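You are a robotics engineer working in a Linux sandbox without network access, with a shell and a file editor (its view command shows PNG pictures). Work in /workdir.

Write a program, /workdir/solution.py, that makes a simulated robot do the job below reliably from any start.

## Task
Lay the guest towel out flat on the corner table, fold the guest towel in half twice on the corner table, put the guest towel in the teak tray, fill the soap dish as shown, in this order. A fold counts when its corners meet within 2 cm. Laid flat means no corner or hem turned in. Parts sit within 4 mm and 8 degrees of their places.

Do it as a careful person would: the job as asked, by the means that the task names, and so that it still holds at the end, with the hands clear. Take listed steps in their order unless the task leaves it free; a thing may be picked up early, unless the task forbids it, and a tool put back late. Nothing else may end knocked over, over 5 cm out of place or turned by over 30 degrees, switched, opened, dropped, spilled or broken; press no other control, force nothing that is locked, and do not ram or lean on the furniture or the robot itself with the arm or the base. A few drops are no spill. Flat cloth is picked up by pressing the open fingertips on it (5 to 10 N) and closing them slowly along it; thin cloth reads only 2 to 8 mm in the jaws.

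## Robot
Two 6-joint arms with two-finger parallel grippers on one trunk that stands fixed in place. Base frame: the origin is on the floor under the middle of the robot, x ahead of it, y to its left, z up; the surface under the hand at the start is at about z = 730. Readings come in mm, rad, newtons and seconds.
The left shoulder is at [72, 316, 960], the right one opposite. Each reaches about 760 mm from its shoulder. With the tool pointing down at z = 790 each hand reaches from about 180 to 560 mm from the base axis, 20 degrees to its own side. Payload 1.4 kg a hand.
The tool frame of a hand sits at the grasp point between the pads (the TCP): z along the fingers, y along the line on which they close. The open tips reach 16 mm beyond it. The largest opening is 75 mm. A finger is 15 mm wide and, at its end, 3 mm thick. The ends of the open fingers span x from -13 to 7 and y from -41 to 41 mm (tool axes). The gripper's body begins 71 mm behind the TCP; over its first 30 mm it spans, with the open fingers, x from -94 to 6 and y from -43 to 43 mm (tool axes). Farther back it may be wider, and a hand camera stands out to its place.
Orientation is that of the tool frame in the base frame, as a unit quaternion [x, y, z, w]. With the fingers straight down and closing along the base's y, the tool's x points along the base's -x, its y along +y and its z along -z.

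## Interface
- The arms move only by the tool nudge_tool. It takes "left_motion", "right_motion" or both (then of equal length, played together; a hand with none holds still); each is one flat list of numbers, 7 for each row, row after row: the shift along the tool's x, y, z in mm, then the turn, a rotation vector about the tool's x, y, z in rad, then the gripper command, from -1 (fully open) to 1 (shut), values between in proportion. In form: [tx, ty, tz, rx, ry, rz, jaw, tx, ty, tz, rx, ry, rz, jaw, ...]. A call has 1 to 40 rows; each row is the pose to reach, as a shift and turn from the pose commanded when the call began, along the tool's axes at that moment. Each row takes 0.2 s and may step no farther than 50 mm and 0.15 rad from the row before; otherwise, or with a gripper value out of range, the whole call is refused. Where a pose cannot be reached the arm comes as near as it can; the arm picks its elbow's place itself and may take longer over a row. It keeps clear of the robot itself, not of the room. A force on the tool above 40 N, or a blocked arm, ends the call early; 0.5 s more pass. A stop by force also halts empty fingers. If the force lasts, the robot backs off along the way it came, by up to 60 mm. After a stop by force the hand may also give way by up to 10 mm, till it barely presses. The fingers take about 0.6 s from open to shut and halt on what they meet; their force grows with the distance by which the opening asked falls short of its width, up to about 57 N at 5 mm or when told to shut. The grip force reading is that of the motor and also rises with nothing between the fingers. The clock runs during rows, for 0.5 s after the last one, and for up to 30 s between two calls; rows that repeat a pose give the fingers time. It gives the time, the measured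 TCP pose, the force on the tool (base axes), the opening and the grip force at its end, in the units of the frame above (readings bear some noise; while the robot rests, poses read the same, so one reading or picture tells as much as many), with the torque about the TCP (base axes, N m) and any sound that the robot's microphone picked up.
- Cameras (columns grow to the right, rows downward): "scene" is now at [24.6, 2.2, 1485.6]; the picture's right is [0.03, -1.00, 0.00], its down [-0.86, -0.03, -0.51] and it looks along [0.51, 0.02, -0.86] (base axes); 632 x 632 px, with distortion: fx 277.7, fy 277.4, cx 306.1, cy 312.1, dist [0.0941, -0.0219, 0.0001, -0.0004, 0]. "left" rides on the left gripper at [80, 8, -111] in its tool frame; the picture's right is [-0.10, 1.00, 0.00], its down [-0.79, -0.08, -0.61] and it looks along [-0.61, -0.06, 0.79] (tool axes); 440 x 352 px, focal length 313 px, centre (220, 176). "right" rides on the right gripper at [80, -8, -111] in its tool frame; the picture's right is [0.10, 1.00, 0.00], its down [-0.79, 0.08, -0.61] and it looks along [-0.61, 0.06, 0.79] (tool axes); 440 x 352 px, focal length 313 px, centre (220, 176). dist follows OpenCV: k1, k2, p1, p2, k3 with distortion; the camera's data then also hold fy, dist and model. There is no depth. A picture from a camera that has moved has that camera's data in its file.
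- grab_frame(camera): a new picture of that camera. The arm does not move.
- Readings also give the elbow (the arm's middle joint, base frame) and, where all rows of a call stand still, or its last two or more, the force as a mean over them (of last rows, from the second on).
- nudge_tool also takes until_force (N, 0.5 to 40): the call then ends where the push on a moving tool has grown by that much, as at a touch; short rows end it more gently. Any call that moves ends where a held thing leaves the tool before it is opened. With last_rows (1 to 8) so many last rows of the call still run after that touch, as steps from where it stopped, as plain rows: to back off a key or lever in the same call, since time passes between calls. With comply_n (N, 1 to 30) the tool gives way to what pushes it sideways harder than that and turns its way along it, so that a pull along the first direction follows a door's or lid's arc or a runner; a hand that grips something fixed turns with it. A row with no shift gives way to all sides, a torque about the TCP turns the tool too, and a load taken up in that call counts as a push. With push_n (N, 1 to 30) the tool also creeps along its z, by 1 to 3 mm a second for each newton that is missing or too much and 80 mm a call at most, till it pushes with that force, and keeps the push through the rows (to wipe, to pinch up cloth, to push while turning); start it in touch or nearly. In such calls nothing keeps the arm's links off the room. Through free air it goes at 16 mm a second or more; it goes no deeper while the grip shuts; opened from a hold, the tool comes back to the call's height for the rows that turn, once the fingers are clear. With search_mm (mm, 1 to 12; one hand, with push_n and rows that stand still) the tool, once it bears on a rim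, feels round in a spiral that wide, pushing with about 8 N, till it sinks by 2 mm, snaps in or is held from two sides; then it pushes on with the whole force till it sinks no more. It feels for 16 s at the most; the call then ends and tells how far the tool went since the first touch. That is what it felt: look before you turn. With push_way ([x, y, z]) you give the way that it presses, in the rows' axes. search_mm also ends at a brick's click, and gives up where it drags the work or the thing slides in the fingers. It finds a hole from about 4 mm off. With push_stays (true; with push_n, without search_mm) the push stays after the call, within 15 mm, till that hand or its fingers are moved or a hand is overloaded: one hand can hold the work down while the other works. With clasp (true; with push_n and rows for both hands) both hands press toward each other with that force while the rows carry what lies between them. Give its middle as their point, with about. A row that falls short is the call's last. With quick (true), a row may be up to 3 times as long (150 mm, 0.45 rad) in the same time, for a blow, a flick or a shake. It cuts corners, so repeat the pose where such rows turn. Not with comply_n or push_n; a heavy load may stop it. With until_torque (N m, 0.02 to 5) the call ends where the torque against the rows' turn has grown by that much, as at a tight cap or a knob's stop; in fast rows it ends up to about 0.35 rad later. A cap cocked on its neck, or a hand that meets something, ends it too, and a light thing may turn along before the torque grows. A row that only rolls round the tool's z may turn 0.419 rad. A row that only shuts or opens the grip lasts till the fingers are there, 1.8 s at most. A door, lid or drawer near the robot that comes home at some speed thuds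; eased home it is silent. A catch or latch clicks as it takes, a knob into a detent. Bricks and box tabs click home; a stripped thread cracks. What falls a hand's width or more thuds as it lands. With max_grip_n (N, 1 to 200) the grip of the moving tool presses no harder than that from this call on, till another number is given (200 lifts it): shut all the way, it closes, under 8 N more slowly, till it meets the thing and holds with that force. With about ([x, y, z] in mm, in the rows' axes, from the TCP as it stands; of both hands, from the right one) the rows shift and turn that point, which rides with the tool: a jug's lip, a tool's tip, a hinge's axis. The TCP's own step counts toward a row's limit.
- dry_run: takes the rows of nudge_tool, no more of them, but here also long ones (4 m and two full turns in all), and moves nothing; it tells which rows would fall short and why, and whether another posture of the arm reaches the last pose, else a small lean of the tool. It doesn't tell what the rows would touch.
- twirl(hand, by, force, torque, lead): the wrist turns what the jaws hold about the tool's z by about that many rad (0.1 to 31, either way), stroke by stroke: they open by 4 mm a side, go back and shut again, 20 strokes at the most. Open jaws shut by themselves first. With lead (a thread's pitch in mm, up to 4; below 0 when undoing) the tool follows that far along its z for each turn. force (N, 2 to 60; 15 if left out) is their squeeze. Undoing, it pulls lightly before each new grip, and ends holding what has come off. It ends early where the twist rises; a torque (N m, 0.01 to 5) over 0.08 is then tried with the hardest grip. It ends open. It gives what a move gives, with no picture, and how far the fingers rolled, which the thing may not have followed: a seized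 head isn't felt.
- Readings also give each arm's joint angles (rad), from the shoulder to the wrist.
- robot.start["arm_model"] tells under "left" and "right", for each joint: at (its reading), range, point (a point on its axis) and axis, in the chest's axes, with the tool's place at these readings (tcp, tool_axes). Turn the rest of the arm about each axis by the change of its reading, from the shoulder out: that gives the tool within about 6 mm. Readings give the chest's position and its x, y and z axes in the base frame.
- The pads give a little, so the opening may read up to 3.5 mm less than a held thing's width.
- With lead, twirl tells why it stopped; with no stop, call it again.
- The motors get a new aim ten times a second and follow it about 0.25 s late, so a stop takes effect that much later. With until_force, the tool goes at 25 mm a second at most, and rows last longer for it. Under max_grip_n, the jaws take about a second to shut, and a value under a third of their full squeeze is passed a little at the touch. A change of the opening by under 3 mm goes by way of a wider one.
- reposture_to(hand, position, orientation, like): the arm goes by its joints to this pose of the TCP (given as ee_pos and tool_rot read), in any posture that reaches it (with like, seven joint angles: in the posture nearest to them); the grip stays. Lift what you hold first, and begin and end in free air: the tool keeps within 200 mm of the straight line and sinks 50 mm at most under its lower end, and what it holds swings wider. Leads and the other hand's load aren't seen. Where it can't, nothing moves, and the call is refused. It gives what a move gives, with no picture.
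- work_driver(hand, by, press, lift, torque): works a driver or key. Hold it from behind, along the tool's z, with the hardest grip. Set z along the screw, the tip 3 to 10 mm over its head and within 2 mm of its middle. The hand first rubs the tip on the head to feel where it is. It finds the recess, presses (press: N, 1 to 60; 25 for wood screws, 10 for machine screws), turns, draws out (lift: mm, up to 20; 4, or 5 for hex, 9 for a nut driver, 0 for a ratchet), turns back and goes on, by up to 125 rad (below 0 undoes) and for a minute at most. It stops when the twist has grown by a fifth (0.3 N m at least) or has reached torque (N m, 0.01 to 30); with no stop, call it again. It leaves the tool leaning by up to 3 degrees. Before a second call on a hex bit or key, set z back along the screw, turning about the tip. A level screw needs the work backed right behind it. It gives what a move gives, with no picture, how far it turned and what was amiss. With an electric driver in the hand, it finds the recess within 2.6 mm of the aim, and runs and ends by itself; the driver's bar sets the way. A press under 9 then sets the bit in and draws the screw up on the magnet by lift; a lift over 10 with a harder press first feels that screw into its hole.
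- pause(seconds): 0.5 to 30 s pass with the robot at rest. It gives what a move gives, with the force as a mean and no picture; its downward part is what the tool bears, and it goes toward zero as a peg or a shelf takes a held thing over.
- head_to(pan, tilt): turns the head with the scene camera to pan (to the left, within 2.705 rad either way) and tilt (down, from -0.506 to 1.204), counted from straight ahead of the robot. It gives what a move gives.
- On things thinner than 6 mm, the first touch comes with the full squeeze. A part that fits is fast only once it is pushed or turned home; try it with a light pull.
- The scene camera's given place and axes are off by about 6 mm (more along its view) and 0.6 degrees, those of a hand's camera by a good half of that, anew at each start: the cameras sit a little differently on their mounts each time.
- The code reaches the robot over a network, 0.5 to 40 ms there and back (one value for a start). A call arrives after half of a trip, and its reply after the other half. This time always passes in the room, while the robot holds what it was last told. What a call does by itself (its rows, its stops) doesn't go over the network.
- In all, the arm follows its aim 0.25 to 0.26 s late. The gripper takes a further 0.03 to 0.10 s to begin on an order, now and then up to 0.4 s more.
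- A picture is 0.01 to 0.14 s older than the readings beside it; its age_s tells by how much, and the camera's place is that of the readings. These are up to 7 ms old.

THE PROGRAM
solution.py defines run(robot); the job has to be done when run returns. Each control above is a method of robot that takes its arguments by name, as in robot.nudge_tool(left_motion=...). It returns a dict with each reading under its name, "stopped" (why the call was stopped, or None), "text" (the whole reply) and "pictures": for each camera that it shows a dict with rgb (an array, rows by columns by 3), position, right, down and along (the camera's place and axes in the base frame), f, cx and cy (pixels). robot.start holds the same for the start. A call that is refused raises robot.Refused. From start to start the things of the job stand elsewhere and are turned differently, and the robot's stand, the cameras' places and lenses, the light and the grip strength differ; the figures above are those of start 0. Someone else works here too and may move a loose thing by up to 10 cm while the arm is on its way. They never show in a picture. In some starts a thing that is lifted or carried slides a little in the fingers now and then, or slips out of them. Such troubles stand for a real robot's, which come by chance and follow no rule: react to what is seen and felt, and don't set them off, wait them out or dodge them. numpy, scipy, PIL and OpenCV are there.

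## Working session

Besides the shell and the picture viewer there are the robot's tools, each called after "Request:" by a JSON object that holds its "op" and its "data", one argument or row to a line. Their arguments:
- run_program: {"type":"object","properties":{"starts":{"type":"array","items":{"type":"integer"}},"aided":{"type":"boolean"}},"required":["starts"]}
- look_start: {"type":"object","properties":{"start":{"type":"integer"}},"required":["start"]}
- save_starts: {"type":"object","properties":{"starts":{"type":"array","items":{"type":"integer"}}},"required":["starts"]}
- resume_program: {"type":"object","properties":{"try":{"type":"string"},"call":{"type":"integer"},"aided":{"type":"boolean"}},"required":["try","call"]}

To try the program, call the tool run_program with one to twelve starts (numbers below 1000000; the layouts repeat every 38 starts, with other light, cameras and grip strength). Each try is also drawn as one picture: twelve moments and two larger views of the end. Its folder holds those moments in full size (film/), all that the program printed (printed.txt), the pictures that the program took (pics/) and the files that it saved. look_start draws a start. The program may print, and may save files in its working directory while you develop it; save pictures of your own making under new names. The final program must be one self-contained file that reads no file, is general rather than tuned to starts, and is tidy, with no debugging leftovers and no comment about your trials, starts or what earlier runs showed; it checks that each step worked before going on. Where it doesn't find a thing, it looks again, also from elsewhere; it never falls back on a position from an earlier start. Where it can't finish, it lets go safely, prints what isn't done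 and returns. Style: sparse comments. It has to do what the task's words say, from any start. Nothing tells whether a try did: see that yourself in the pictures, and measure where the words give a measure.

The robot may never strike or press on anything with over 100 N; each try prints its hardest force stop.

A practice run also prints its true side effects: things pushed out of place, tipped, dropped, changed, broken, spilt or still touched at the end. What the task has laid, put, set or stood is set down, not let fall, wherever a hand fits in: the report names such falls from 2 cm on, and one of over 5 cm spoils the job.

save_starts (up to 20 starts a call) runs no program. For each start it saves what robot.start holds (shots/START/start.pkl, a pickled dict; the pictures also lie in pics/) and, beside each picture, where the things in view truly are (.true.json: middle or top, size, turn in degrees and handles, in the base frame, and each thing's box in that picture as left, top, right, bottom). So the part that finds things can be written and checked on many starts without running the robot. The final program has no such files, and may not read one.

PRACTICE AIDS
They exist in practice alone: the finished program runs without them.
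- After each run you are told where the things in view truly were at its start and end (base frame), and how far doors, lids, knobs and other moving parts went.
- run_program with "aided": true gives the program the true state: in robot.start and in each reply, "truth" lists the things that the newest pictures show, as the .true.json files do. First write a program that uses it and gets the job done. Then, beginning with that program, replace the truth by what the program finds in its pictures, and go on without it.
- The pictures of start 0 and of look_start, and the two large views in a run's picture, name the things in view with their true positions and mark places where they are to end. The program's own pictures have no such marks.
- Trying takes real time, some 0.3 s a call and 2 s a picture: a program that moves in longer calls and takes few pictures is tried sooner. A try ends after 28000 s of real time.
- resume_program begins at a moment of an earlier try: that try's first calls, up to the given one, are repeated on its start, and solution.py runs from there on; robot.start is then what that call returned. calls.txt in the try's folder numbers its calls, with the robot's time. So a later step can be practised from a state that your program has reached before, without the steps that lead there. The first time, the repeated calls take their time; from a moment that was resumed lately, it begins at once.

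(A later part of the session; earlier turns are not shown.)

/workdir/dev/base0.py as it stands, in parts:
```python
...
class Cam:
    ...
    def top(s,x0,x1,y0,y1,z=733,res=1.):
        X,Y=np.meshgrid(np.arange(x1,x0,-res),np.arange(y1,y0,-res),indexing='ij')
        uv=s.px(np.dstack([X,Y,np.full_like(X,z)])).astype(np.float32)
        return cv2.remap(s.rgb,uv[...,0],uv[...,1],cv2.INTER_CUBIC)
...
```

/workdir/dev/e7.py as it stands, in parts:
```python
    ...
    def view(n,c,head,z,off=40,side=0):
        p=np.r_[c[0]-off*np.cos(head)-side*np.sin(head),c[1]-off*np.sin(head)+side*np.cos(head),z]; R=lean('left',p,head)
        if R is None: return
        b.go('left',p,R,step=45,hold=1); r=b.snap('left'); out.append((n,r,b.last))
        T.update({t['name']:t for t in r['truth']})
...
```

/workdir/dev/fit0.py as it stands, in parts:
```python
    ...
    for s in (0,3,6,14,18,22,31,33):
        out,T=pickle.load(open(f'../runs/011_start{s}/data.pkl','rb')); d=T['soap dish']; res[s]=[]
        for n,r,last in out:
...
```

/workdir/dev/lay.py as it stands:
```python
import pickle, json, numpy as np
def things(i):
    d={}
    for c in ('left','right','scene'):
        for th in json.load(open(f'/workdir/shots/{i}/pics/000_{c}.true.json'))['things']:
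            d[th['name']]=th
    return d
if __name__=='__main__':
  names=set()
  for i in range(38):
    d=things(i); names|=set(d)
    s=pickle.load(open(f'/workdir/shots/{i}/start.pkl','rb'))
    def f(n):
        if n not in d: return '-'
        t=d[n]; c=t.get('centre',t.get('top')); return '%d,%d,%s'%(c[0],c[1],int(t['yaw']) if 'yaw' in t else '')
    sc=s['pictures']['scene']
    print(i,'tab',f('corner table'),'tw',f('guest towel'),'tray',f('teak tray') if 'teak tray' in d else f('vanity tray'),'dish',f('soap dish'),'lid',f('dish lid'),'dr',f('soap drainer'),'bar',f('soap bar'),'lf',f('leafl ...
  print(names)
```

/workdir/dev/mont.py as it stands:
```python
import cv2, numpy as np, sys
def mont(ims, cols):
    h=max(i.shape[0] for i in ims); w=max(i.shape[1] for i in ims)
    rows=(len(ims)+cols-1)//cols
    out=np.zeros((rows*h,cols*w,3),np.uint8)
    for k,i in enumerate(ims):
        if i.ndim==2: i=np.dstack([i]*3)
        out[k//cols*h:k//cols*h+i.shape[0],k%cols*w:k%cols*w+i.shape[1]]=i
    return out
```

View /workdir/start0/pics/000_scene.png

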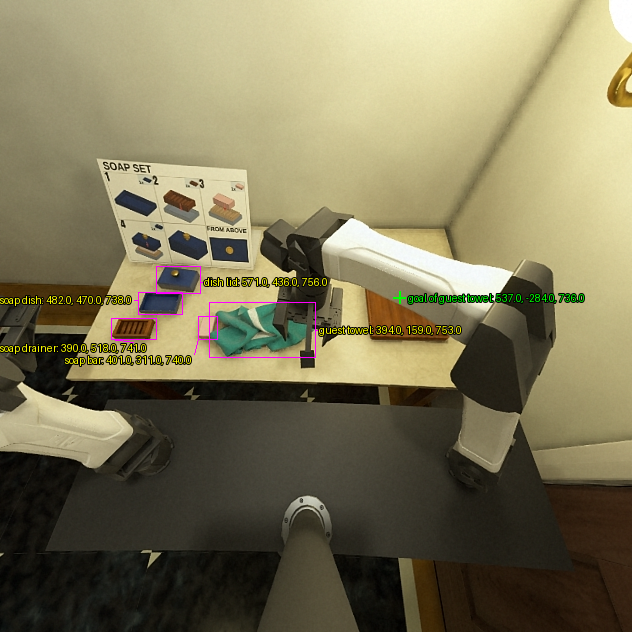

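```bash
cd /workdir/dev && python3 lay.py; cat tops.py; cat feas.py; python3 -c "
import json
for t in json.load(open('/workdir/shots/1/pics/000_scene.true.json'))['things']: print(t)
print({k:v for k,v in json.load(open('/workdir/shots/1/pics/000_scene.true.json')).items() if k!='things'})
"; ls ../v
```

```text
0 tab 545,80,-90 tw 394,159, tray 537,-284,-89 dish 482,470,-90 lid 571,436,-97 dr 390,518,-89 bar 401,311,179 lf - f277 [0.031, 1.031] 632
1 tab 545,-20,-90 tw 484,106, tray 481,-325,-79 dish 482,370,-90 lid 578,353,-105 dr 369,357,-72 bar 361,225,-111 lf - f313 [-0.03, 0.932] 632
2 tab 495,-170,-90 tw 342,-125, tray 424,-401,-89 dish 432,220,-90 lid 533,249,95 dr 317,299,66 bar 333,147,-42 lf - f236 [-0.113, 1.129] 632
3 tab 495,80,-90 tw 408,91, tray - dish 432,470,-90 lid 530,416,-70 dr 276,323,158 bar 364,575,-6 lf 692,410,-90 f307 [0.152, 1.086] 632
4 tab 545,-220,-90 tw 429,-200, tray 538,-448,-89 dish 482,170,-90 lid 572,206,-84 dr 280,-1,-80 bar 418,25,-87 lf - f296 [-0.141, 1.018] 632
5 tab - tw 507,-83, tray 463,-462,-88 dish 482,270,-90 lid 572,136,92 dr 325,295,110 bar 410,160,48 lf - f239 [-0.103, 0.901] 632
6 tab - tw 548,75, tray 548,-318,-81 dish 532,420,-90 lid 620,420,-95 dr 358,315,72 bar 565,299,-33 lf - f279 [0.068, 0.873] 632
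7 tab 545,-70,-90 tw 503,21, tray 481,-434,-91 dish 482,320,-90 lid 582,391,95 dr 353,409,59 bar 363,204,145 lf - f306 [-0.089, 0.956] 632
8 tab - tw 443,-82, tray 532,-402,-103 dish 482,270,-90 lid 578,267,-87 dr 394,239,-80 bar 297,307,40 lf - f237 [-0.066, 1.028] 632
9 tab - tw 451,95, tray 574,-323,-90 dish 482,370,-90 lid 570,356,-96 dr 368,417,-3 bar 323,280,47 lf - f255 [-0.014, 1.021] 632
10 tab 495,-70,-90 tw 429,26, tray 441,-382,-101 dish 432,320,-90 lid 524,268,-99 dr 322,196,147 bar 271,344,172 lf - f252 [-0.14, 1.037] 632
11 tab 495,-70,-90 tw 400,42, tray 503,-345,-93 dish 432,320,-90 lid 523,383,95 dr 388,196,-58 bar 290,169,-103 lf 682,196,-89 f290 [-0.131, 1.08] 632
12 tab 495,-170,-90 tw 380,-90, tray 411,-462,-97 dish 432,220,-90 lid 530,250,-90 dr 274,104,-107 bar 363,331,3 lf - f304 [-0.171, 1.148] 632
13 tab - tw 441,12, tray 449,-269,-94 dish 432,370,-90 lid 533,403,-94 dr 296,470,155 bar 311,271,-95 lf - f315 [-0.04, 1.059] 632
14 tab - tw 377,-315, tray 206,-615,-133 dish - lid 527,-98,-41 dr 588,66,118 bar 493,106,-126 lf 672,-310,-129 f295 [-0.648, 1.141] 632
15 tab - tw 481,-40, tray 473,-321,-78 dish 482,320,-90 lid 576,357,-92 dr 310,277,-69 bar 464,425,11 lf - f245 [-0.14, 1.045] 632
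16 tab - tw 521,103, tray 504,-228,-97 dish - lid 618,570,-95 dr 421,508,173 bar 575,323,-100 lf - f277 [0.058, 1.019] 632
17 tab 495,80,-90 tw 376,196, tray 439,-254,-74 dish 432,470,-90 lid 541,511,-94 dr 289,532,136 bar 341,408,-4 lf - f271 [0.148, 1.079] 632
18 tab - tw 364,-277, tray 341,-630,-94 dish 382,70,-90 lid 481,4,-68 dr 236,17,20 bar 227,117,94 lf - f302 [-0.408, 1.129] 632
19 tab 595,-120,-90 tw 460,-50, tray 542,-405,-102 dish - lid 630,238,-87 dr 399,346,-128 bar 371,181,-34 lf - f239 [-0.063, 0.908] 632
20 tab - tw 401,-44, tray 411,-404,-113 dish 432,320,-90 lid 530,231,107 dr 272,406,-115 bar 377,197,-27 lf - f231 [-0.122, 1.018] 632
21 tab 445,-120,-90 tw 343,-119, tray 378,-411,-83 dish 382,270,-90 lid 484,373,101 dr 229,205,-122 bar 375,122,-1 lf 650,180,-90 f296 [-0.051, 1.103] 632
22 tab 595,30,-90 tw 484,90, tray 549,-238,-74 dish 532,420,-90 lid 626,314,-84 dr 421,345,6 bar 414,438,98 lf - f279 [0.068, 0.962] 632
23 tab 545,80,-90 tw 424,111, tray 539,-288,-101 dish 482,470,-90 lid 574,371,-98 dr 385,325,-13 bar 276,402,74 lf - f315 [-0.023, 1.028] 632
24 tab 595,-20,-90 tw 460,30, tray 522,-286,-98 dish 532,370,-90 lid 624,316,-79 dr 427,374,-83 bar 325,306,85 lf - f274 [-0.024, 1.002] 632
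25 tab 495,30,-90 tw 436,102, tray - dish 432,420,-90 lid 526,464,-100 dr 321,520,65 bar 294,379,132 lf - f234 [0.042, 1.089] 632
26 tab - tw 448,-8, tray - dish 432,320,-90 lid 528,359,-96 dr 305,369,118 bar 314,250,73 lf - f270 [-0.152, 1.094] 632
27 tab - tw 422,-64, tray 429,-407,-98 dish 432,320,-90 lid 532,281,-84 dr 389,190,-83 bar 338,355,118 lf - f244 [-0.138, 1.086] 632
28 tab - tw 487,-56, tray 534,-407,-101 dish 482,270,-90 lid 577,204,-99 dr 343,185,-60 bar 376,379,163 lf - f307 [-0.019, 1.054] 632
29 tab 545,-120,-90 tw 422,-115, tray 445,-349,-88 dish 482,270,-90 lid 568,215,-94 dr 365,315,-158 bar 319,125,-124 lf - f232 [0.037, 1.025] 632
30 tab - tw 423,-30, tray 535,-387,-78 dish 482,320,-90 lid 580,275,-103 dr 333,427,28 bar 382,180,15 lf - f296 [-0.117, 0.977] 632
31 tab 495,-370,-90 tw 433,-314, tray 508,-659,-110 dish 432,20,-90 lid 526,-84,-98 dr 327,115,-116 bar 286,-11,-118 lf - f238 [-0.347, 0.955] 632
32 tab 495,-170,-90 tw 363,-103, tray 419,-439,-91 dish 432,220,-90 lid 544,207,-92 dr 312,137,-64 bar 328,262,-176 lf - f235 [-0.141, 1.134] 632
33 tab - tw 430,-55, tray 466,-383,-89 dish 482,270,-90 lid 585,303,-83 dr 380,316,-121 bar 317,165,-20 lf - f234 [-0.042, 1.016] 632
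34 tab 495,-70,-90 tw 436,-17, tray 392,-337,-100 dish 432,320,-90 lid 531,355,-98 dr 304,397,-28 bar 379,198,-130 lf - f264 [-0.122, 1.077] 632
35 tab - tw 443,-201, tray 476,-547,-95 dish 482,170,-90 lid 580,170,-90 dr 346,197,-78 bar 299,83,99 lf - f232 [-0.122, 1.052] 632
36 tab - tw 427,-51, tray 459,-412,-67 dish 432,320,-90 lid 538,333,-84 dr 308,305,109 bar 331,182,88 lf - f310 [-0.143, 1.068] 632
37 tab - tw 500,22, tray - dish 532,370,-90 lid 619,411,-90 dr 403,471,146 bar 421,339,-78 lf - f236 [-0.04, 1.011] 632
{'teak tray', 'soap dish', 'soap bar', 'corner table', 'leaflet', 'vanity tray', 'dish lid', 'soap drainer', 'guest towel'}
exec(open('base0.py').read())
from lay import things
from mont import mont
ims=[]
for i in range(38):
    s=pickle.load(open(f'/workdir/shots/{i}/start.pkl','rb')); c=Cam(s['pictures']['scene']); d=things(i)
    if 'corner table' in d: t=np.array(d['corner table']['top'][:2])
    elif 'soap dish' in d: t=np.array(d['soap dish']['centre'][:2])+[63,-390]
    else: t=np.array([595,130.]) if i==16 else np.array([450,-300.])
    im=c.top(t[0]-320,t[0]+320,t[1]-600,t[1]+600,730,4)[...,::-1].copy()
    cv2.putText(im,str(i),(5,20),0,0.6,(0,0,255),2); cv2.drawMarker(im,(150,80),(255,0,0),0,8)
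    ims.append(im)
cv2.imwrite('../v/s.png',mont(ims,6))
import numpy as np, cv2
from lay import things
from scipy import ndimage as ndi
def rect(c,s,a):
    u=np.array([np.cos(a),np.sin(a)]);v=np.array([-u[1],u[0]])
    return np.array([c+u*s[0]/2*i+v*s[1]/2*j for i,j in((1,1),(1,-1),(-1,-1),(-1,1))])
for i in range(38):
    d=things(i)
    if i==14: continue
    if 'corner table' in d: t=np.array(d['corner table']['top'][:2])
    elif 'soap dish' in d: t=np.array(d['soap dish']['centre'][:2])+[63,-390]
    else: t=np.array([595,80.])
    tr=d.get('teak tray') or d.get('vanity tray')
    if not tr: continue
    ob={'tray':rect(np.array(tr.get('centre',tr.get('top'))[:2]),(220,320),np.radians(tr['yaw'])),'dish':rect(t+[-63,390],(67,107),0),'lf':rect(t+[197,300],(193,420),0)}
    for n in('dish lid','soap bar','soap drainer'): ob[n]=rect(np.array(d[n]['centre'][:2]),d[n]['size'],np.radians(d[n]['yaw']))
    out=[]
    for skip in ((),('soap bar','soap drainer'),('soap bar','soap drainer','dish lid')):
        m=np.zeros((250,500),np.uint8); g=lambda P:((P+[0,1000])/4)[...,::-1]
        cv2.fillPoly(m,[np.round(g(rect(t,(590,1130),0))).astype(np.int32)],1)
        for n,P in ob.items():
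            if n not in skip: cv2.fillPoly(m,[np.round(g(P)).astype(np.int32)],0)
        sd=((ndi.distance_transform_edt(m)-ndi.distance_transform_edt(1-m))*4).astype(np.float32)
        res=[]
        for a in range(-90,90,5):
            k=np.zeros((151,151),np.uint8); cv2.fillPoly(k,[np.round(rect(np.zeros(2),(500,300),np.radians(a))[:,::-1]/4+75).astype(np.int32)],1)
            e=cv2.erode(sd,k); j=np.unravel_index(e.argmax(),e.shape)
            res.append((e.max(),a,j[0]*4,j[1]*4-1000))
        f=lambda r:'%3d@%3d(%d,%d)'%r
        out.append(f(max(r for r in res if abs(r[1])>=65))+' '+f(max(r for r in res if abs(r[1])<65)))
    print(i,t,' | '.join(out))
{'name': 'guest towel', 'centre': [484.0, 106.0, 753.0], 'corners': [[508.0, 247.0, 736.0], [390.0, 172.0, 740.0], [518.0, -63.0, 733.0], [553.0, -17.0, 748.0]], 'top_z': 818.0, 'own_corners': [[482.0, 213.0, 733.0], [457.0, 49.0, 733.0], [518.0, -63.0, 733.0], [533.0, 232.0, 733.0]], 'lies_open': 0.24, 'box': [209, 307, 305, 374]}
{'name': 'corner table', 'top': [545.0, -20.0, 730.0], 'size': [1130.0, 590.0], 'yaw': -90.0}
{'name': 'vanity tray', 'top': [481.0, -325.0, 736.0], 'size': [208.0, 308.0], 'yaw': -79.0}
{'name': 'soap drainer', 'centre': [369.0, 357.0, 741.0], 'size': [96.0, 56.0, 22.0], 'yaw': -72.0, 'tilt': 0, 'foot_top_z': [730.0, 752.0], 'box': [134, 366, 180, 402]}
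{'name': 'soap bar', 'centre': [361.0, 225.0, 740.0], 'size': [68.0, 40.0, 21.0], 'yaw': -111.0, 'tilt': 0, 'foot_top_z': [730.0, 751.0], 'box': [195, 374, 226, 396]}
{'name': 'dish lid', 'centre': [578.0, 353.0, 756.0], 'size': [107.0, 67.0, 53.0], 'yaw': -105.0, 'tilt': 0, 'foot_top_z': [730.0, 783.0], 'box': [152, 302, 201, 332]}
{'name': 'soap dish', 'centre': [482.0, 370.0, 738.0], 'size': [107.0, 67.0, 17.0], 'yaw': -90.0, 'tilt': 0, 'foot_top_z': [730.0, 747.0], 'box': [139, 333, 187, 358]}
{'name': 'teak tray', 'centre': [481.0, -325.0, 744.0], 'size': [220.0, 320.0, 28.0], 'yaw': -79.0, 'tilt': 0, 'foot_top_z': [730.0, 758.0], 'box': [362, 314, 485, 404]}
{'time_s': 0.0}
m0.png
m1.png
s.png
t.png
z.png
```

```bash
cd /workdir/dev && cat > z.py <<'E'
exec(open('base0.py').read())
from mont import mont
ims=[]
for s in (0,3,6,14,18,22,31,33):
    out,T=pickle.load(open(f'../runs/011_start{s}/data.pkl','rb'))
    c=Cam(out[0][1]['pictures']['scene'])
    im=c.top(50,950,-1000,800,730,3)[...,::-1].copy(); cv2.putText(im,str(s),(5,20),0,0.6,(0,0,255),2); ims.append(im)
cv2.imwrite('../v/s.png',mont(ims,2))
E
python3 z.py
```

```text
(no output)
```

View /workdir/v/s.png

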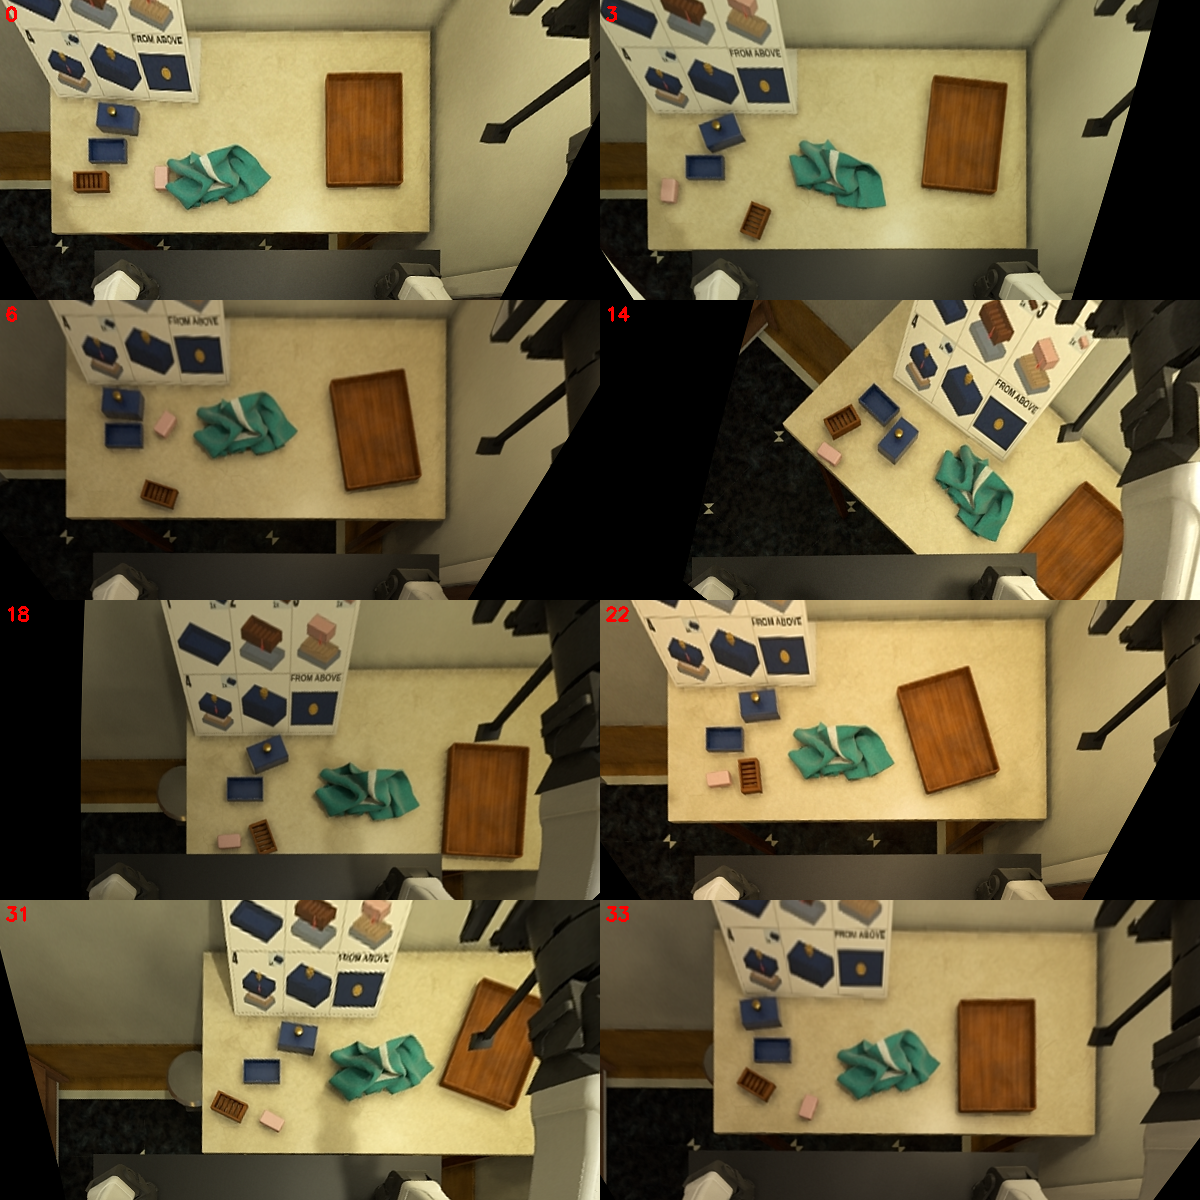

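```bash
cd /workdir && ls runs/009_start34 runs/010_start34 && cd dev && python3 - <<'E'
import pickle,cv2
from mont import mont
f=lambda p:list(pickle.load(open('/workdir/runs/'+p+'.pkl','rb'))['pictures'].values())[0]['rgb'][...,::-1]
ims=[f('009_start34/p0left'),f('009_start34/p1left'),f('010_start34/cleft'),f('009_start34/dscene')[100:452,100:540],f('010_start34/cscene')[100:452,100:540],f('010_start34/dscene')[100:452,100:540]]
cv2.imwrite('../v/s.png',mont(ims,3))
E
```

```text
runs/009_start34:
ascene.pkl
bscene.pkl
calls.txt
cscene.pkl
dleft.pkl
dright.pkl
dscene.pkl
film
film.png
p0left.pkl
p1left.pkl
pics
printed.txt
solution.py

runs/010_start34:
ascene.pkl
bscene.pkl
calls.txt
cleft.pkl
cright.pkl
cscene.pkl
dscene.pkl
film
film.png
pics
printed.txt
solution.py
```

View /workdir/v/s.png

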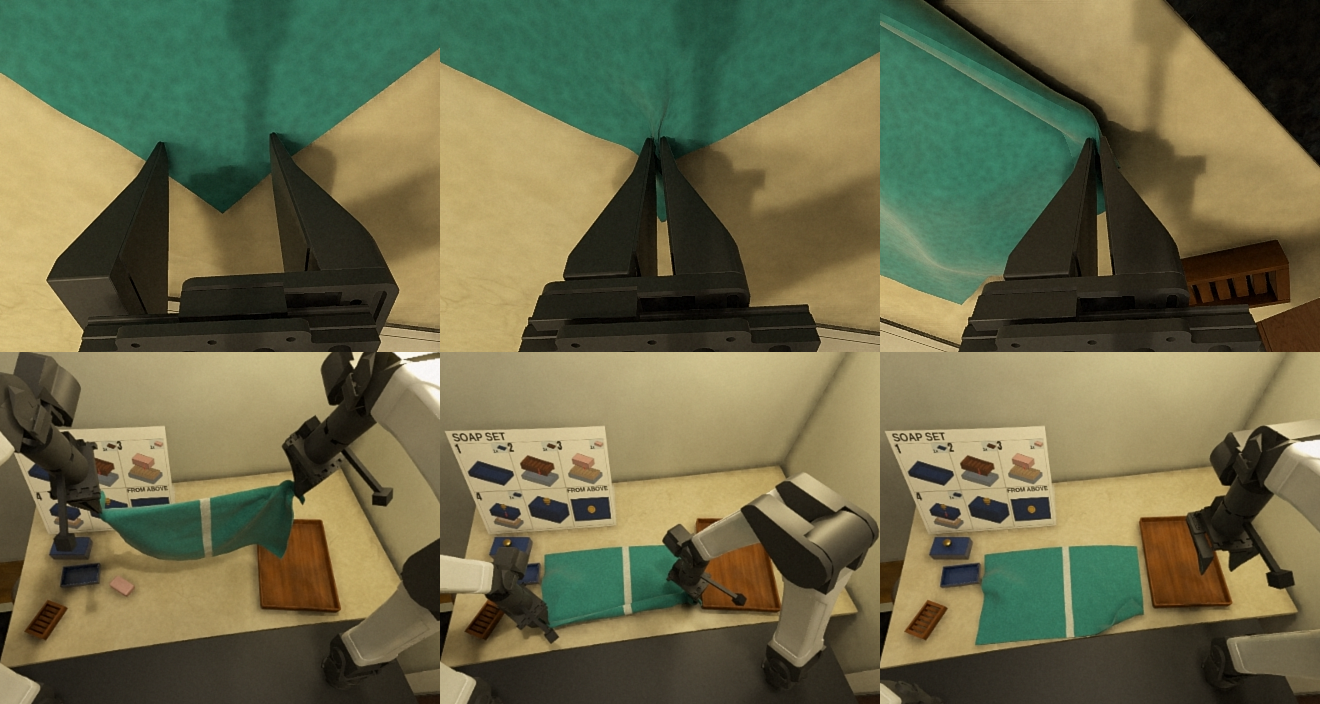

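```bash
mkdir -p /workdir/src && cd /workdir/src && cat > a_geom.py <<'E'
"""Lays out a guest towel, folds it twice, puts it in the tray and fills the soap dish.

Lengths are in mm, angles in rad. A pose is (x, y, z, heading, lean_x, lean_y): the hand
camera looks along the heading, and the lean is the way the fingers point off the vertical.
"""
import cv2
import numpy as np
from scipy import ndimage
from scipy.optimize import least_squares
from scipy.spatial.transform import Rotation

TABLE_Z = 730.0
TABLE_SIZE = (590.0, 1130.0)
TOWEL_LENGTH, TOWEL_WIDTH = 500.0, 300.0
SIZES = {"tray": (320.0, 220.0, 28.0), "dish": (107.0, 67.0, 17.0), "lid": (107.0, 67.0, 33.0),
         "drainer": (96.0, 56.0, 22.0), "bar": (68.0, 40.0, 21.0)}
COLOURS = {"tray": "wood", "dish": "blue", "lid": "blue", "drainer": "wood", "bar": "pink"}
CARD_WIDTH, CARD_HEIGHT, CARD_SLOPE = 420.0, 265.0, 0.362

SIDES = ("left", "right")
BASES = {"left": np.array([60.0, 300.0]), "right": np.array([60.0, -300.0])}
PLATE_FRONT, PLATE_SIDE, PLATE_Z = 160.0, 420.0, 893.0
TIP = 16.0
OPEN, SHUT = 75.0, 0.0
UP = np.array([0.0, 0.0, 1.0])
DOWN = np.diag([-1.0, 1.0, -1.0])


class Trouble(Exception):
    """A step did not work out."""


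# ---------------------------------------------------------------- geometry

def norm(v):
    return np.linalg.norm(v, axis=-1)


def unit(v):
    return v / np.maximum(norm(v), 1e-9)[..., None]


def way(angle):
    return np.stack([np.cos(angle), np.sin(angle)], -1)


def angle_of(v):
    return np.arctan2(v[..., 1], v[..., 0])


def across(v):
    return np.stack([-v[..., 1], v[..., 0]], -1)


def wrap(angle, period=2 * np.pi):
    return (angle + period / 2) % period - period / 2


def at_height(xy, z):
    xy = np.asarray(xy, float)
    return np.concatenate([xy, np.broadcast_to(z, xy.shape[:-1])[..., None]], -1)


def rot(vector):
    return Rotation.from_rotvec(vector).as_matrix()


def rot_z(angle):
    return rot(np.multiply.outer(angle, UP))


def rot_vector(matrix):
    return Rotation.from_matrix(matrix).as_rotvec()


def product(*axes):
    return np.stack(np.meshgrid(*axes, indexing="ij"), -1).reshape(-1, len(axes))


def climb(score, start, steps, halvings=3):
    """Maximises score by moving one coordinate at a time."""
    best, top = np.array(start, float), score(np.array(start, float))
    for scale in 0.5 ** np.arange(halvings + 1):
        for _ in range(12):
            trials = best + scale * np.vstack([np.diag(steps), -np.diag(steps)])
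            values = [score(trial) for trial in trials]
            if max(values) <= top:
                break
            best, top = trials[np.argmax(values)], max(values)
    return best, top


class Rect:
    """A rectangle on the table; size[0] runs along yaw."""

    def __init__(self, centre, yaw, size):
        self.centre, self.yaw = np.array(centre[:2], float), float(yaw)
        self.size = np.array(size[:2], float)
        self.axes = np.array([way(self.yaw), across(way(self.yaw))])

    def world(self, local):
        return self.centre + np.asarray(local, float) @ self.axes

    def local(self, xy):
        return (np.asarray(xy, float) - self.centre) @ self.axes.T

    def corners(self):
        return self.world(np.array([[1, 1], [1, -1], [-1, -1], [-1, 1]]) * self.size / 2)

    def outline(self, count=8):
        corners = self.corners()
        return np.linspace(corners, np.roll(corners, -1, 0), count, endpoint=False, axis=1).reshape(-1, 2)

    def grown(self, margin):
        return Rect(self.centre, self.yaw, self.size + 2 * np.asarray(margin))

    def distance(self, xy):
        return box_distance(self.local(xy), self.size / 2)

    def gap(self, other):
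        return min(self.distance(other.outline()).min(), other.distance(self.outline()).min())


def box_distance(local, half):
    excess = np.abs(local) - half
    return norm(np.maximum(excess, 0)) + np.minimum(excess.max(-1), 0)


class Grid:
    """Cells over a Rect: columns along its first axis, rows along its second."""

    def __init__(self, rect, step):
        self.rect, self.step = rect, step
        columns, rows = (rect.size / step).astype(int)
        self.shape = rows, columns
        self.points = self.xy(np.dstack(np.meshgrid(np.arange(columns), np.arange(rows))))

    def xy(self, cells):
        return self.rect.world(np.asarray(cells) * self.step - self.rect.size / 2)

    def cells(self, xy):
        return (self.rect.local(xy) + self.rect.size / 2) / self.step

    def peak(self, image):
        _, value, _, cell = cv2.minMaxLoc(image)
        return value, self.xy(cell)


E
cat > b_vision.py <<'E'
# ---------------------------------------------------------------- pictures

def sample(image, uv):
    """Interpolates the image at pixel places; zero outside it."""
    flat = np.asarray(uv, np.float32).reshape(-1, 2)
    count = len(flat)
    flat = np.pad(flat, ((0, -count % 512), (0, 0))).reshape(-1, 512, 2)
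    values = cv2.remap(image, np.clip(flat, -9, 9999), None, cv2.INTER_LINEAR)
    return values.reshape((-1,) + image.shape[2:])[:count].reshape(np.shape(uv)[:-1] + image.shape[2:])


def ramp(values, zero, one):
    return np.clip((values - zero) / (one - zero), 0, 1).astype(np.float32)


def disc(radius):
    return cv2.getStructuringElement(cv2.MORPH_ELLIPSE, (2 * int(round(radius)) + 1,) * 2)


class View:
    """A picture with its camera, and for each colour how surely a pixel has it."""

    def __init__(self, picture):
        self.rgb = cv2.GaussianBlur(np.asarray(picture["rgb"], np.float32), (0, 0), 0.6)
        self.eye = np.array(picture["position"], float)
        self.axes = np.array([picture["right"], picture["down"], picture["along"]], float).T
        self.focal = np.array([picture["f"], picture.get("fy", picture["f"])], float)
        self.centre = np.array([picture["cx"], picture["cy"]], float)
        self.lens = np.array(picture.get("dist", np.zeros(5)), float)
        self.colours = self._classify()

    def _classify(self):
        red, green, blue = np.moveaxis(np.log(self.rgb + 4), -1, 0)
        warm, cool = red - green, blue - green
        beige = (np.abs(warm - 0.09) < 0.14) & (np.abs(cool + 0.39) < 0.2) & (green > 4.2)
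        table = [0.09, -0.39, 5.1]
        if beige.mean() > 0.02:
            beige &= green >= np.median(green[beige])
            table = [np.median(channel[beige]) for channel in (warm, cool, green)]
        warm, cool, light = warm - table[0], cool - table[1], green - table[2]
        lit = ramp(light, -2.7, -2.3)
        self.light = light
        return {
            "teal": ramp(warm, -0.2, -0.42) * ramp(cool + warm, 0.1, -0.1) * lit,
            "blue": ramp(cool, 0.42, 0.55) * ramp(cool + warm, 0.0, 0.15) * ramp(cool - warm, 0.58, 0.72) * lit,
            "wood": ramp(warm, 0.12, 0.26) * ramp(cool, -0.08, -0.22),
            "pink": ramp(warm + cool, 0.1, 0.22) * ramp(warm, 0.04, 0.1) * ramp(light, -1.1, -0.8),
            "beige": ramp(np.abs(warm), 0.16, 0.08) * ramp(np.abs(warm + cool), 0.22, 0.1) * ramp(light, -0.8, -0.3),
        }

    def pixels(self, points):
        seen = (np.asarray(points, float) - self.eye) @ self.axes
        x, y = np.moveaxis(seen[..., :2] / np.maximum(seen[..., 2:], 1), -1, 0)
        k1, k2, p1, p2, k3 = self.lens
        r2 = np.minimum(x * x + y * y, 3.5)
        gain = 1 + r2 * (k1 + r2 * (k2 + r2 * k3))
        bent = [x * gain + 2 * p1 * x * y + p2 * (r2 + 2 * x * x), y * gain + p1 * (r2 + 2 * y * y) + 2 * p2 * x * y]
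        return np.stack(bent, -1) * self.focal + self.centre

    def read(self, image, points):
        return sample(image, self.pixels(points))

    def chart(self, image, grid, z):
        """The image as seen from straight above, true to scale at height z."""
        return self.read(image, at_height(grid.points, z))

    def cover(self, points):
        """Marks the pixels that the hull of these points covers."""
        mask = np.zeros(self.rgb.shape[:2], np.float32)
        hull = cv2.convexHull(np.round(16 * self.pixels(points)).astype(np.int32))
        return cv2.fillConvexPoly(mask, hull, 1, shift=4)


def box_points(rect, height):
    return np.vstack([at_height(rect.corners(), TABLE_Z), at_height(rect.corners(), TABLE_Z + height)])


def plate_cover(view):
    plate = product([-60, PLATE_FRONT + 10], np.linspace(-1, 1, 9) * (PLATE_SIDE + 10))
    return view.cover(at_height(plate, PLATE_Z))


def find_table(view):
    """The table top, by the drop in brightness across its four edges."""
    shown = 1 - plate_cover(view)
    layers = np.dstack([view.light, view.colours["beige"], shown])

    def drop(inner, outer):
        fall = np.clip(inner[..., 0] - outer[..., 0], -0.1, 0.4)
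        return fall * (0.3 + inner[..., 1]) * (inner[..., 2] * outer[..., 2] > 0.99)

    step, found = 6.0, []
    depth, length = (np.array(TABLE_SIZE) / step).astype(int)
    for yaw in np.radians(np.arange(-60, 61, 1.5)):
        grid = Grid(Rect(500 * way(yaw), yaw, (1200, 2400)), step)
        chart, total = view.chart(layers, grid, TABLE_Z), 0
        for axis, half, extent in ((1, depth // 2, (1, length)), (0, length // 2, (depth, 1))):
            for sign in (1, -1):
                edge = drop(np.roll(chart, 2 * sign, axis), np.roll(chart, -sign, axis))
                total = total + np.roll(cv2.blur(edge, extent), -sign * half, axis)
        total += cv2.blur(chart[..., 1], (depth, length))
        found.append(grid.peak(total) + (yaw,))
    _, centre, yaw = max(found, key=lambda item: item[0])

    def score(guess):
        rect = Rect(guess, guess[2], TABLE_SIZE)
        inner, outer = (view.read(layers, at_height(rect.grown(m).outline(60), TABLE_Z)) for m in (-4, 4))
        return drop(inner, outer).mean()

    best, value = climb(score, [*centre, yaw], [4, 4, 0.01])
    return Rect(best, best[2], TABLE_SIZE) if value > 0.05 else None


def card_points(foot, yaw, spots):
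    """Places on the leaflet's face, given as (to the left, up) from the middle of its foot."""
    left, up = np.moveaxis(np.asarray(spots, float), -1, 0)
    xy = np.multiply.outer(left, across(way(yaw))) + np.multiply.outer(up * CARD_SLOPE, way(yaw))
    return at_height(np.asarray(foot)[..., None, :2] + xy, TABLE_Z + up)


def find_card(view, table):
    """The leaflet's foot line, by the pattern of its pictures."""
    patch = product([-24, 0, 24], [-14, 0, 14])
    blue = np.vstack([patch + spot for spot in ((115, 195), (125, 82), (-5, 75), (-165, 72), (-110, 72))])
    wood = patch * 0.6 + (-22, 208)
    blank = np.vstack([product([58, -66, -205], [50, 75, 100]), product(np.linspace(-190, 190, 12), [12, 135])])
    inks = cv2.GaussianBlur(np.dstack([view.colours["blue"], view.colours["wood"]]), (0, 0), 1.5)

    def score(foot, yaw):
        ink = [view.read(inks, card_points(foot, yaw, spots)) for spots in (blue, wood, blank)]
        return ink[0][..., 0].mean(-1) + 0.3 * ink[1][..., 1].mean(-1) - ink[2].sum(-1).mean(-1)

    feet = table.world(product(np.arange(-20, 220, 8), np.arange(-360, 480, 8)))
    trials = [(score(feet, yaw), yaw) for yaw in table.yaw + np.arange(-0.3, 0.31, 0.1)]
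    values, yaw = max(trials, key=lambda trial: trial[0].max())
    best, value = climb(lambda guess: score(guess, guess[2]), [*feet[values.argmax()], yaw], [4, 4, 0.04])
    return Rect(best, best[2], (0, CARD_WIDTH)) if value > 0.25 else None


def find_box(view, evidence, table, size):
    """The box of this size whose outline in the picture holds the most evidence."""
    grid = Grid(table.grown(30), 5.0)
    chart, found = view.chart(evidence, grid, TABLE_Z + size[2] / 2), []
    stamp = Grid(Rect((0, 0), table.yaw, [10 * np.ceil(norm(size[:2]) / 10)] * 2), grid.step)
    for yaw in np.radians(np.arange(0, 180, 10)):
        kernel = ramp(Rect((0, 0), yaw, size).distance(stamp.points), 5, 0)
        found.append(grid.peak(cv2.filter2D(chart, -1, kernel / kernel.sum())) + (yaw,))
    share, centre, yaw = max(found, key=lambda item: item[0])

    grid = Grid(Rect(centre, 0, [1.8 * size[0]] * 2), size[0] / 130)
    chart = view.chart(evidence, grid, TABLE_Z)

    def score(guess):
        rays = box_points(Rect(guess, guess[2], size), size[2]) - view.eye
        shadow = (view.eye + rays * (TABLE_Z - view.eye[2]) / rays[:, 2:])[:, :2]
        hull = cv2.convexHull(np.round(16 * grid.cells(shadow)).astype(np.int32))
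        return (cv2.fillConvexPoly(np.zeros_like(chart), hull, 1, shift=4) * chart).sum()

    best, _ = climb(score, [*centre, yaw], [4, 4, 0.08])
    return Rect(best, best[2], size), share


def find_things(view, table, card, stacked=()):
    """The tray and the soap set; the parts named in stacked lie in the dish already."""
    face = product([-CARD_WIDTH / 2, CARD_WIDTH / 2], [25, CARD_HEIGHT])
    free = view.cover(box_points(table, 30)) * (1 - view.cover(card_points(card.centre, card.yaw, face)))
    free *= 1 - plate_cover(view)
    things = {}

    def find(name, contents=()):
        shade = np.max([view.colours[COLOURS[part]] for part in (name, *contents)], 0)
        return find_box(view, shade * free - view.colours["beige"], table, SIZES[name])

    def knob(rect):
        spots = at_height(rect.world(product(np.arange(-22, 23, 3), np.arange(-16, 17, 3))), TABLE_Z + 40)
        red, _, blue = view.read(view.rgb, spots).T
        return np.sort((red - blue) / (red + blue + 1))[-20:].mean()

    for name in ("tray", "lid", "dish", "drainer", "bar"):
        if name in stacked:
            continue
        rect, share = find(name, stacked if name == "dish" else ())
        if name == "lid" and not stacked:
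            all_free, free = free, free * (1 - view.cover(box_points(rect, SIZES[name][2])))
            other, other_share = find(name)
            free = all_free
            if other_share > 0.2 and knob(other) > knob(rect):
                rect, share = other, other_share
        if share > 0.2:
            things[name] = rect
            free = free * (1 - view.cover(box_points(rect.grown(3), SIZES[name][2])))
    return things


E
cd ../dev && cat > load.py <<'E'
import glob, pickle, time, sys
for _f in sorted(glob.glob('/workdir/src/[a-z]_*.py')): exec(compile(open(_f).read(),_f,'exec'))
from mont import mont
from lay import things as true_things
np.set_printoptions(precision=1,suppress=True,linewidth=170)
NAMES={'tray':'teak tray','dish':'soap dish','lid':'dish lid','drainer':'soap drainer','bar':'soap bar'}
def poly(im,uv,c=(0,0,255),closed=True): cv2.polylines(im,[np.round(np.asarray(uv)*16).astype(np.int32)],closed,c,1,cv2.LINE_AA,4)
def label(im,t): cv2.putText(im,str(t),(3,14),0,0.5,(0,0,255),1); return im
def bgr(a): return np.ascontiguousarray(np.clip(a,0,255)[...,::-1].astype(np.uint8))
def save(ims,c): cv2.imwrite('/workdir/v/s.png',mont(ims,c))
E
cat > t_survey.py <<'E'
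exec(open('load.py').read())
def test(s,pic,T):
    t=time.time(); v=View(pic); tb=find_table(v); cd=tb and find_card(v,tb)
    if not cd: print(s,'none',tb); return
    th=find_things(v,tb,cd)
    tt=np.array(T['corner table']['top'][:2]) if 'corner table' in T else np.array(T['soap dish']['centre'][:2])+[63,-390] if 'soap dish' in T else 0
    o='%d tab %s %.1f card %s %.0f'%(s,(tb.centre-tt).round().astype(int),np.degrees(tb.yaw),tb.local(cd.centre).astype(int),np.degrees(cd.yaw-tb.yaw))
    for n,N in NAMES.items():
        if n not in th: o+=' %s MISS'%n
        elif N in T: o+=' %s %d,%d,%d'%(n[:2],*(th[n].centre-T[N]['centre'][:2]),np.degrees(wrap(th[n].yaw-np.radians(T[N]['yaw']+90*(n=='tray')),np.pi)))
    print(o,'%.1fs'%(time.time()-t))
    return v
ims=[]
for s in (0,3,6,14,18,22,31,33):
    out,T=pickle.load(open(f'../runs/011_start{s}/data.pkl','rb')); v=test(s,out[0][1]['pictures']['scene'],T)
    if v:
        c=v.colours; im=sum(c[k][...,None]*np.array(col,np.float32) for k,col in dict(teal=(0,255,0),blue=(0,0,255),wood=(255,100,0),pink=(255,0,255),beige=(120,120,120)).items())
        ims.append(bgr(v.chart(im,Grid(Rect((500,-100),-np.pi/2,(1800,800)),3),730))[::-1])
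save(ims,2)
if len(sys.argv)>1:
  for s in range(38): test(s,pickle.load(open(f'../shots/{s}/start.pkl','rb'))['pictures']['scene'],true_things(s))
E
python3 t_survey.py
```

```text
0 tab [6 0] 0.0 card [100 339] -4 di 10,1,1 li 8,0,0 dr 9,1,0 ba 6,-4,2 1.8s
3 tab [14 10] -0.2 card [ 99 334] -2 di 11,8,0 li 7,9,4 dr 8,6,0 ba 7,9,0 1.9s
6 tab [1 3] -0.2 card [ 93 292] -1 di 7,3,2 li 2,2,-1 dr 4,3,0 ba 2,1,-1 1.9s
14 tab [-301   76] -44.1 card [ 49 221] 6 tr 0,6,0 di -13,7,1 li -10,10,5 dr -11,6,0 ba -12,4,-2 1.9s
18 none None
22 tab [-4  0] 0.4 card [ 94 336] -5 tr -2,2,0 dish MISS li -107,101,-14 dr -4,1,0 ba -8,-2,-2 1.8s
31 none None
33 tab [ 0 14] -0.3 card [109 273] -3 tr 4,4,0 di 10,10,-1 li 11,10,0 dr 10,10,0 ba 5,8,0 1.8s
```

View /workdir/v/s.png

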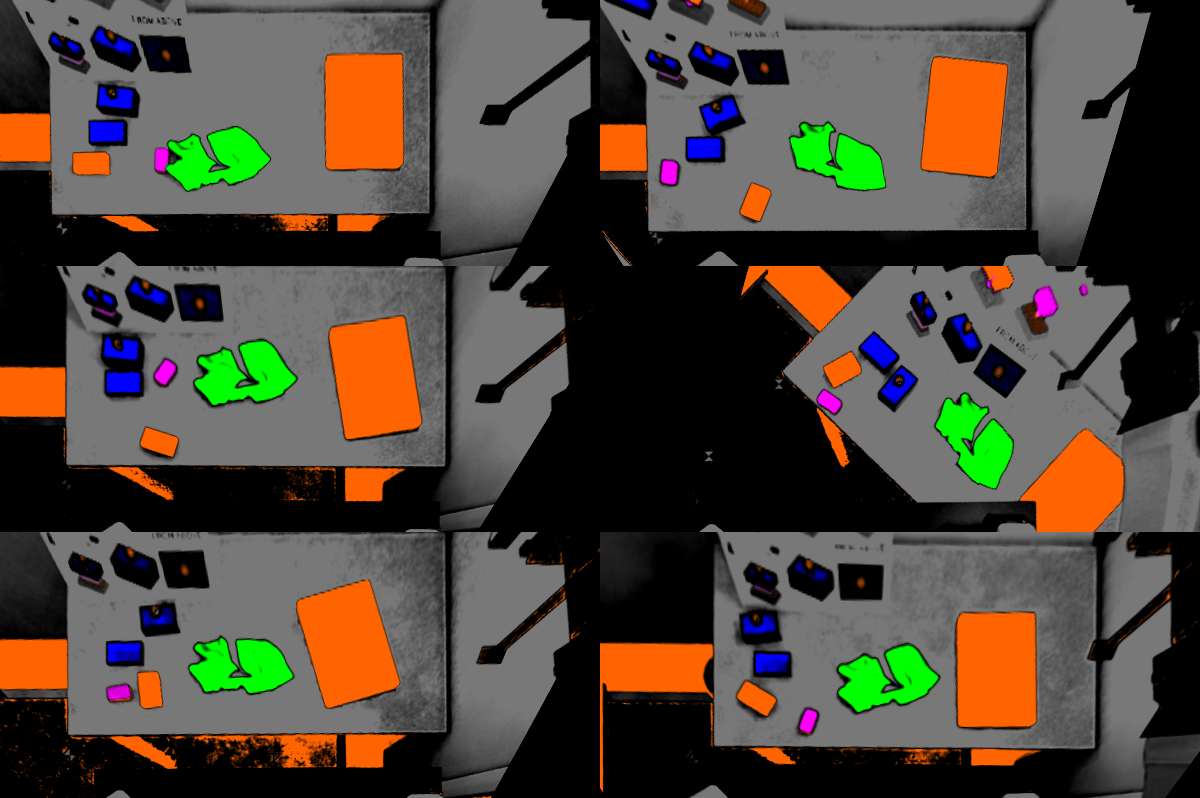

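```bash
cd /workdir/dev && cat > z.py <<'E'
exec(open('load.py').read())
np.set_printoptions(precision=2)
for s in (0,3,6,18,22,31,33):
    out,T=pickle.load(open(f'../runs/011_start{s}/data.pkl','rb')); v=View(out[0][1]['pictures']['scene'])
    L=np.log(v.rgb+4); F=np.dstack([L[...,0]-L[...,1],L[...,2]-L[...,1],L[...,1]])
    warm,cool,green=np.moveaxis(F,-1,0)
    beige = (np.abs(warm - 0.09) < 0.14) & (np.abs(cool + 0.39) < 0.2) & (green > 4.2); beige &= green >= np.median(green[beige]); t=np.median(F[beige],0)
    def at(P): return np.median(v.read(F,np.array(P,float)+np.random.randn(30,3)*2),0)-t
    l=np.array(T['dish lid']['centre'][:2])
    print(s,t,'top',at([l[0]-5,l[1]-35,763]),'side',at([l[0]-33,l[1],747]),'plate',at([120,0,893]),'floor',at([500,900,0]))
for s in range(38):
    v=View(pickle.load(open(f'../shots/{s}/start.pkl','rb'))['pictures']['scene'])
    L=np.log(v.rgb+4); F=np.dstack([L[...,0]-L[...,1],L[...,2]-L[...,1],L[...,1]])
    warm,cool,green=np.moveaxis(F,-1,0)
    beige = (np.abs(warm - 0.09) < 0.14) & (np.abs(cool + 0.39) < 0.2) & (green > 4.2); beige &= green >= np.median(green[beige]); print(np.median(F[beige],0),end=' ')
E
python3 z.py; sed -i 's/return Rect(best, best\[2\], TABLE_SIZE) if value > 0.05 else None/print(value); return Rect(best, best[2], TABLE_SIZE) if value > 0.0 else None/' ../src/b_vision.py; python3 t_survey.py | cut -c1-60;  sed -i 's/print(value); return Rect(best, best\[2\], TABLE_SIZE) if value > 0.0 /return Rect(best, best[2], TABLE_SIZE) if value > 0.05 /' ../src/b_vision.py
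```

```text
0 [ 0.04 -0.28  5.3 ] top [-0.23  0.58 -1.04] side [ 0.05 -0.06 -0.94] plate [ 0.    0.07 -0.9 ] floor [ 0.04 -0.11 -0.05]
3 [ 0.03 -0.28  5.21] top [-0.18  0.5  -1.05] side [ 0.04  0.01 -0.98] plate [ 0.01  0.05 -0.89] floor [ 0.04 -0.13 -0.07]
6 [ 0.09 -0.29  5.05] top [-0.26  0.59 -1.26] side [ 0.06  0.02 -1.35] plate [-0.    0.1  -1.15] floor [-0.01  0.06 -2.54]
18 [ 0.08 -0.35  5.02] top [-0.22  0.56 -1.02] side [-0.1   0.42 -1.12] plate [-0.03  0.15 -1.23] floor [-0.01  0.14 -3.04]
22 [ 0.11 -0.32  5.31] top [-0.19  0.49 -0.94] side [-0.04  0.28 -1.  ] plate [ 0.04  0.03 -0.91] floor [ 0.1  -0.12 -2.35]
31 [ 0.05 -0.31  5.31] top [-0.19  0.49 -0.95] side [-0.02  0.16 -1.09] plate [-0.01  0.1  -1.09] floor [-0.01  0.09 -2.57]
33 [ 0.09 -0.26  5.19] top [-0.2   0.51 -1.19] side [ 0.06 -0.05 -0.78] plate [ 0.02  0.05 -1.23] floor [ 0.05 -0.09 -0.27]
[ 0.04 -0.27  5.32] [ 0.04 -0.3   5.22] [ 0.06 -0.3   5.27] [ 0.03 -0.28  5.22] [ 0.06 -0.29  5.33] [ 0.07 -0.33  5.22] [ 0.09 -0.29  5.07] [ 0.02 -0.3   5.31] [ 0.06 -0.3   5.27] [ 0.03 -0.3   5.22] [ 0.04 -0.25  5.3 ] [ 0.05 -0.27  5.14] [ 0.03 -0.31  5.2 ] [ 0.05 -0.25  5.32] [ 0.07 -0.32  5.23] [ 0.07 -0.25  5.34] [ 0.06 -0.33  5.18] [ 0.05 -0.33  5.35] [ 0.08 -0.35  5.01] [ 0.03 -0.23  5.23] [ 0.1  -0.3   5.24] [ 0.06 -0.28  5.23] [ 0.11 -0.31  5.31] [ 0.06 -0.27  5.28] [ 0.06 -0.3   5.27] [ 0.02 -0.26  5.24] [ 0.04 -0.28  5.25] [ 0.03 -0.29  5.18] [ 0.02 -0.3   5.2 ] [ 0.04 -0.27  5.2 ] [ 0.09 -0.32  5.23] [ 0.05 -0.3   5.31] [ 0.05 -0.29  5.29] [ 0.08 -0.26  5.21] [ 0.08 -0.3   5.19] [ 0.09 -0.3   5.3 ] [ 0.05 -0.27  5.24] [ 0.04 -0.3   5.32] 0.32016978
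0 tab [6 0] 0.0 card [100 339] -4 di 10,1,1 li 8,0,0 dr 9,1,
0.251213
3 tab [14 10] -0.2 card [ 99 334] -2 di 11,8,0 li 7,9,4 dr 8
0.35002238
6 tab [1 3] -0.2 card [ 93 292] -1 di 7,3,2 li 2,2,-1 dr 4,3
0.24453406
14 tab [-301   76] -44.1 card [ 49 221] 6 tr 0,6,0 di -13,7,
0.033310108
18 none <__main__.Rect object at 0x7fd45986b690>
0.3685562
22 tab [-4  0] 0.4 card [ 94 336] -5 tr -2,2,0 dish MISS li 
0.022491233
31 none <__main__.Rect object at 0x7fd45986a430>
0.27524897
33 tab [ 0 14] -0.3 card [109 273] -3 tr 4,4,0 di 10,10,-1 l
```

```bash
cd /workdir/src && python3 - <<'E'
s=open('b_vision.py').read()
s=s.replace("""        beige = (np.abs(warm - 0.09) < 0.14) & (np.abs(cool + 0.39) < 0.2) & (green > 4.2)
        table = [0.09, -0.39, 5.1]
        if beige.mean() > 0.02:
            beige &= green >= np.median(green[beige])
            table = [np.median(channel[beige]) for channel in (warm, cool, green)]
""","""        ahead = at_height(product(np.arange(220, 660, 5), np.arange(-500, 600, 5)), TABLE_Z)
        tints = self.read(np.dstack([warm, cool, green]), ahead)
        table = np.array([0.09, -0.39, 5.1])
        tints = tints[(np.abs(tints - table) < [0.14, 0.2, 0.9]).all(1)]
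        if len(tints) > 30:
            table = np.median(tints[tints[:, 2] >= np.median(tints[:, 2])], 0)
""")
s=s.replace("""ramp(cool, 0.42, 0.55) * ramp(cool + warm, 0.0, 0.15) * ramp(cool - warm, 0.58, 0.72) * lit""","""ramp(cool + warm, 0.0, 0.15) * ramp(cool - warm, 0.45, 0.62) * lit""")
s=s.replace("total += cv2.blur(chart[..., 1], (depth, length))","total += 0.5 * cv2.blur(chart[..., 1], (depth, length))")
open('b_vision.py','w').write(s)
E
cd ../dev; python3 t_survey.py; cat > z.py <<'E'
exec(open('load.py').read())
ims=[]
for s in (18,31):
    out,T=pickle.load(open(f'../runs/011_start{s}/data.pkl','rb')); v=View(out[0][1]['pictures']['scene'])
    g=Grid(Rect((500,0),0,(1200,2400)),6)
    ims+=[bgr(v.chart(v.rgb*(1-plate_cover(v))[...,None],g,730))]
ims.append(cv2.resize(cv2.imread('../v/s.png'),None,fx=.5,fy=.5))
cv2.imwrite('../v/s.png',np.hstack([i[:398] for i in ims]))
E
python3 z.py
```

```text
0 tab [6 0] 0.0 card [ 92 330] -5 di 10,1,1 li 9,0,0 dr 9,0,0 ba 7,-3,0 2.0s
3 tab [12 12] 0.1 card [ 99 325] 0 di 11,9,0 li 9,9,4 dr 8,6,0 ba 7,8,0 2.0s
6 tab [1 3] -0.2 card [ 92 288] 1 di 8,3,1 li 3,3,0 dr 3,2,0 ba 3,1,-1 2.0s
14 tab [-301   76] -44.1 card [ 51 217] 10 tr -1,6,0 di -12,7,2 li -9,9,4 dr -12,6,1 ba -12,4,-2 2.0s
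18 none None
22 tab [-4  2] 0.4 card [ 92 326] -2 tr -3,1,1 di -6,1,0 li -6,1,4 dr -4,0,0 ba -7,-2,-3 2.0s
31 none None
33 tab [ 0 14] -0.3 card [109 261] 1 tr 3,4,-1 di 12,10,-1 li 13,9,0 dr 10,10,0 ba 6,8,0 1.8s
```

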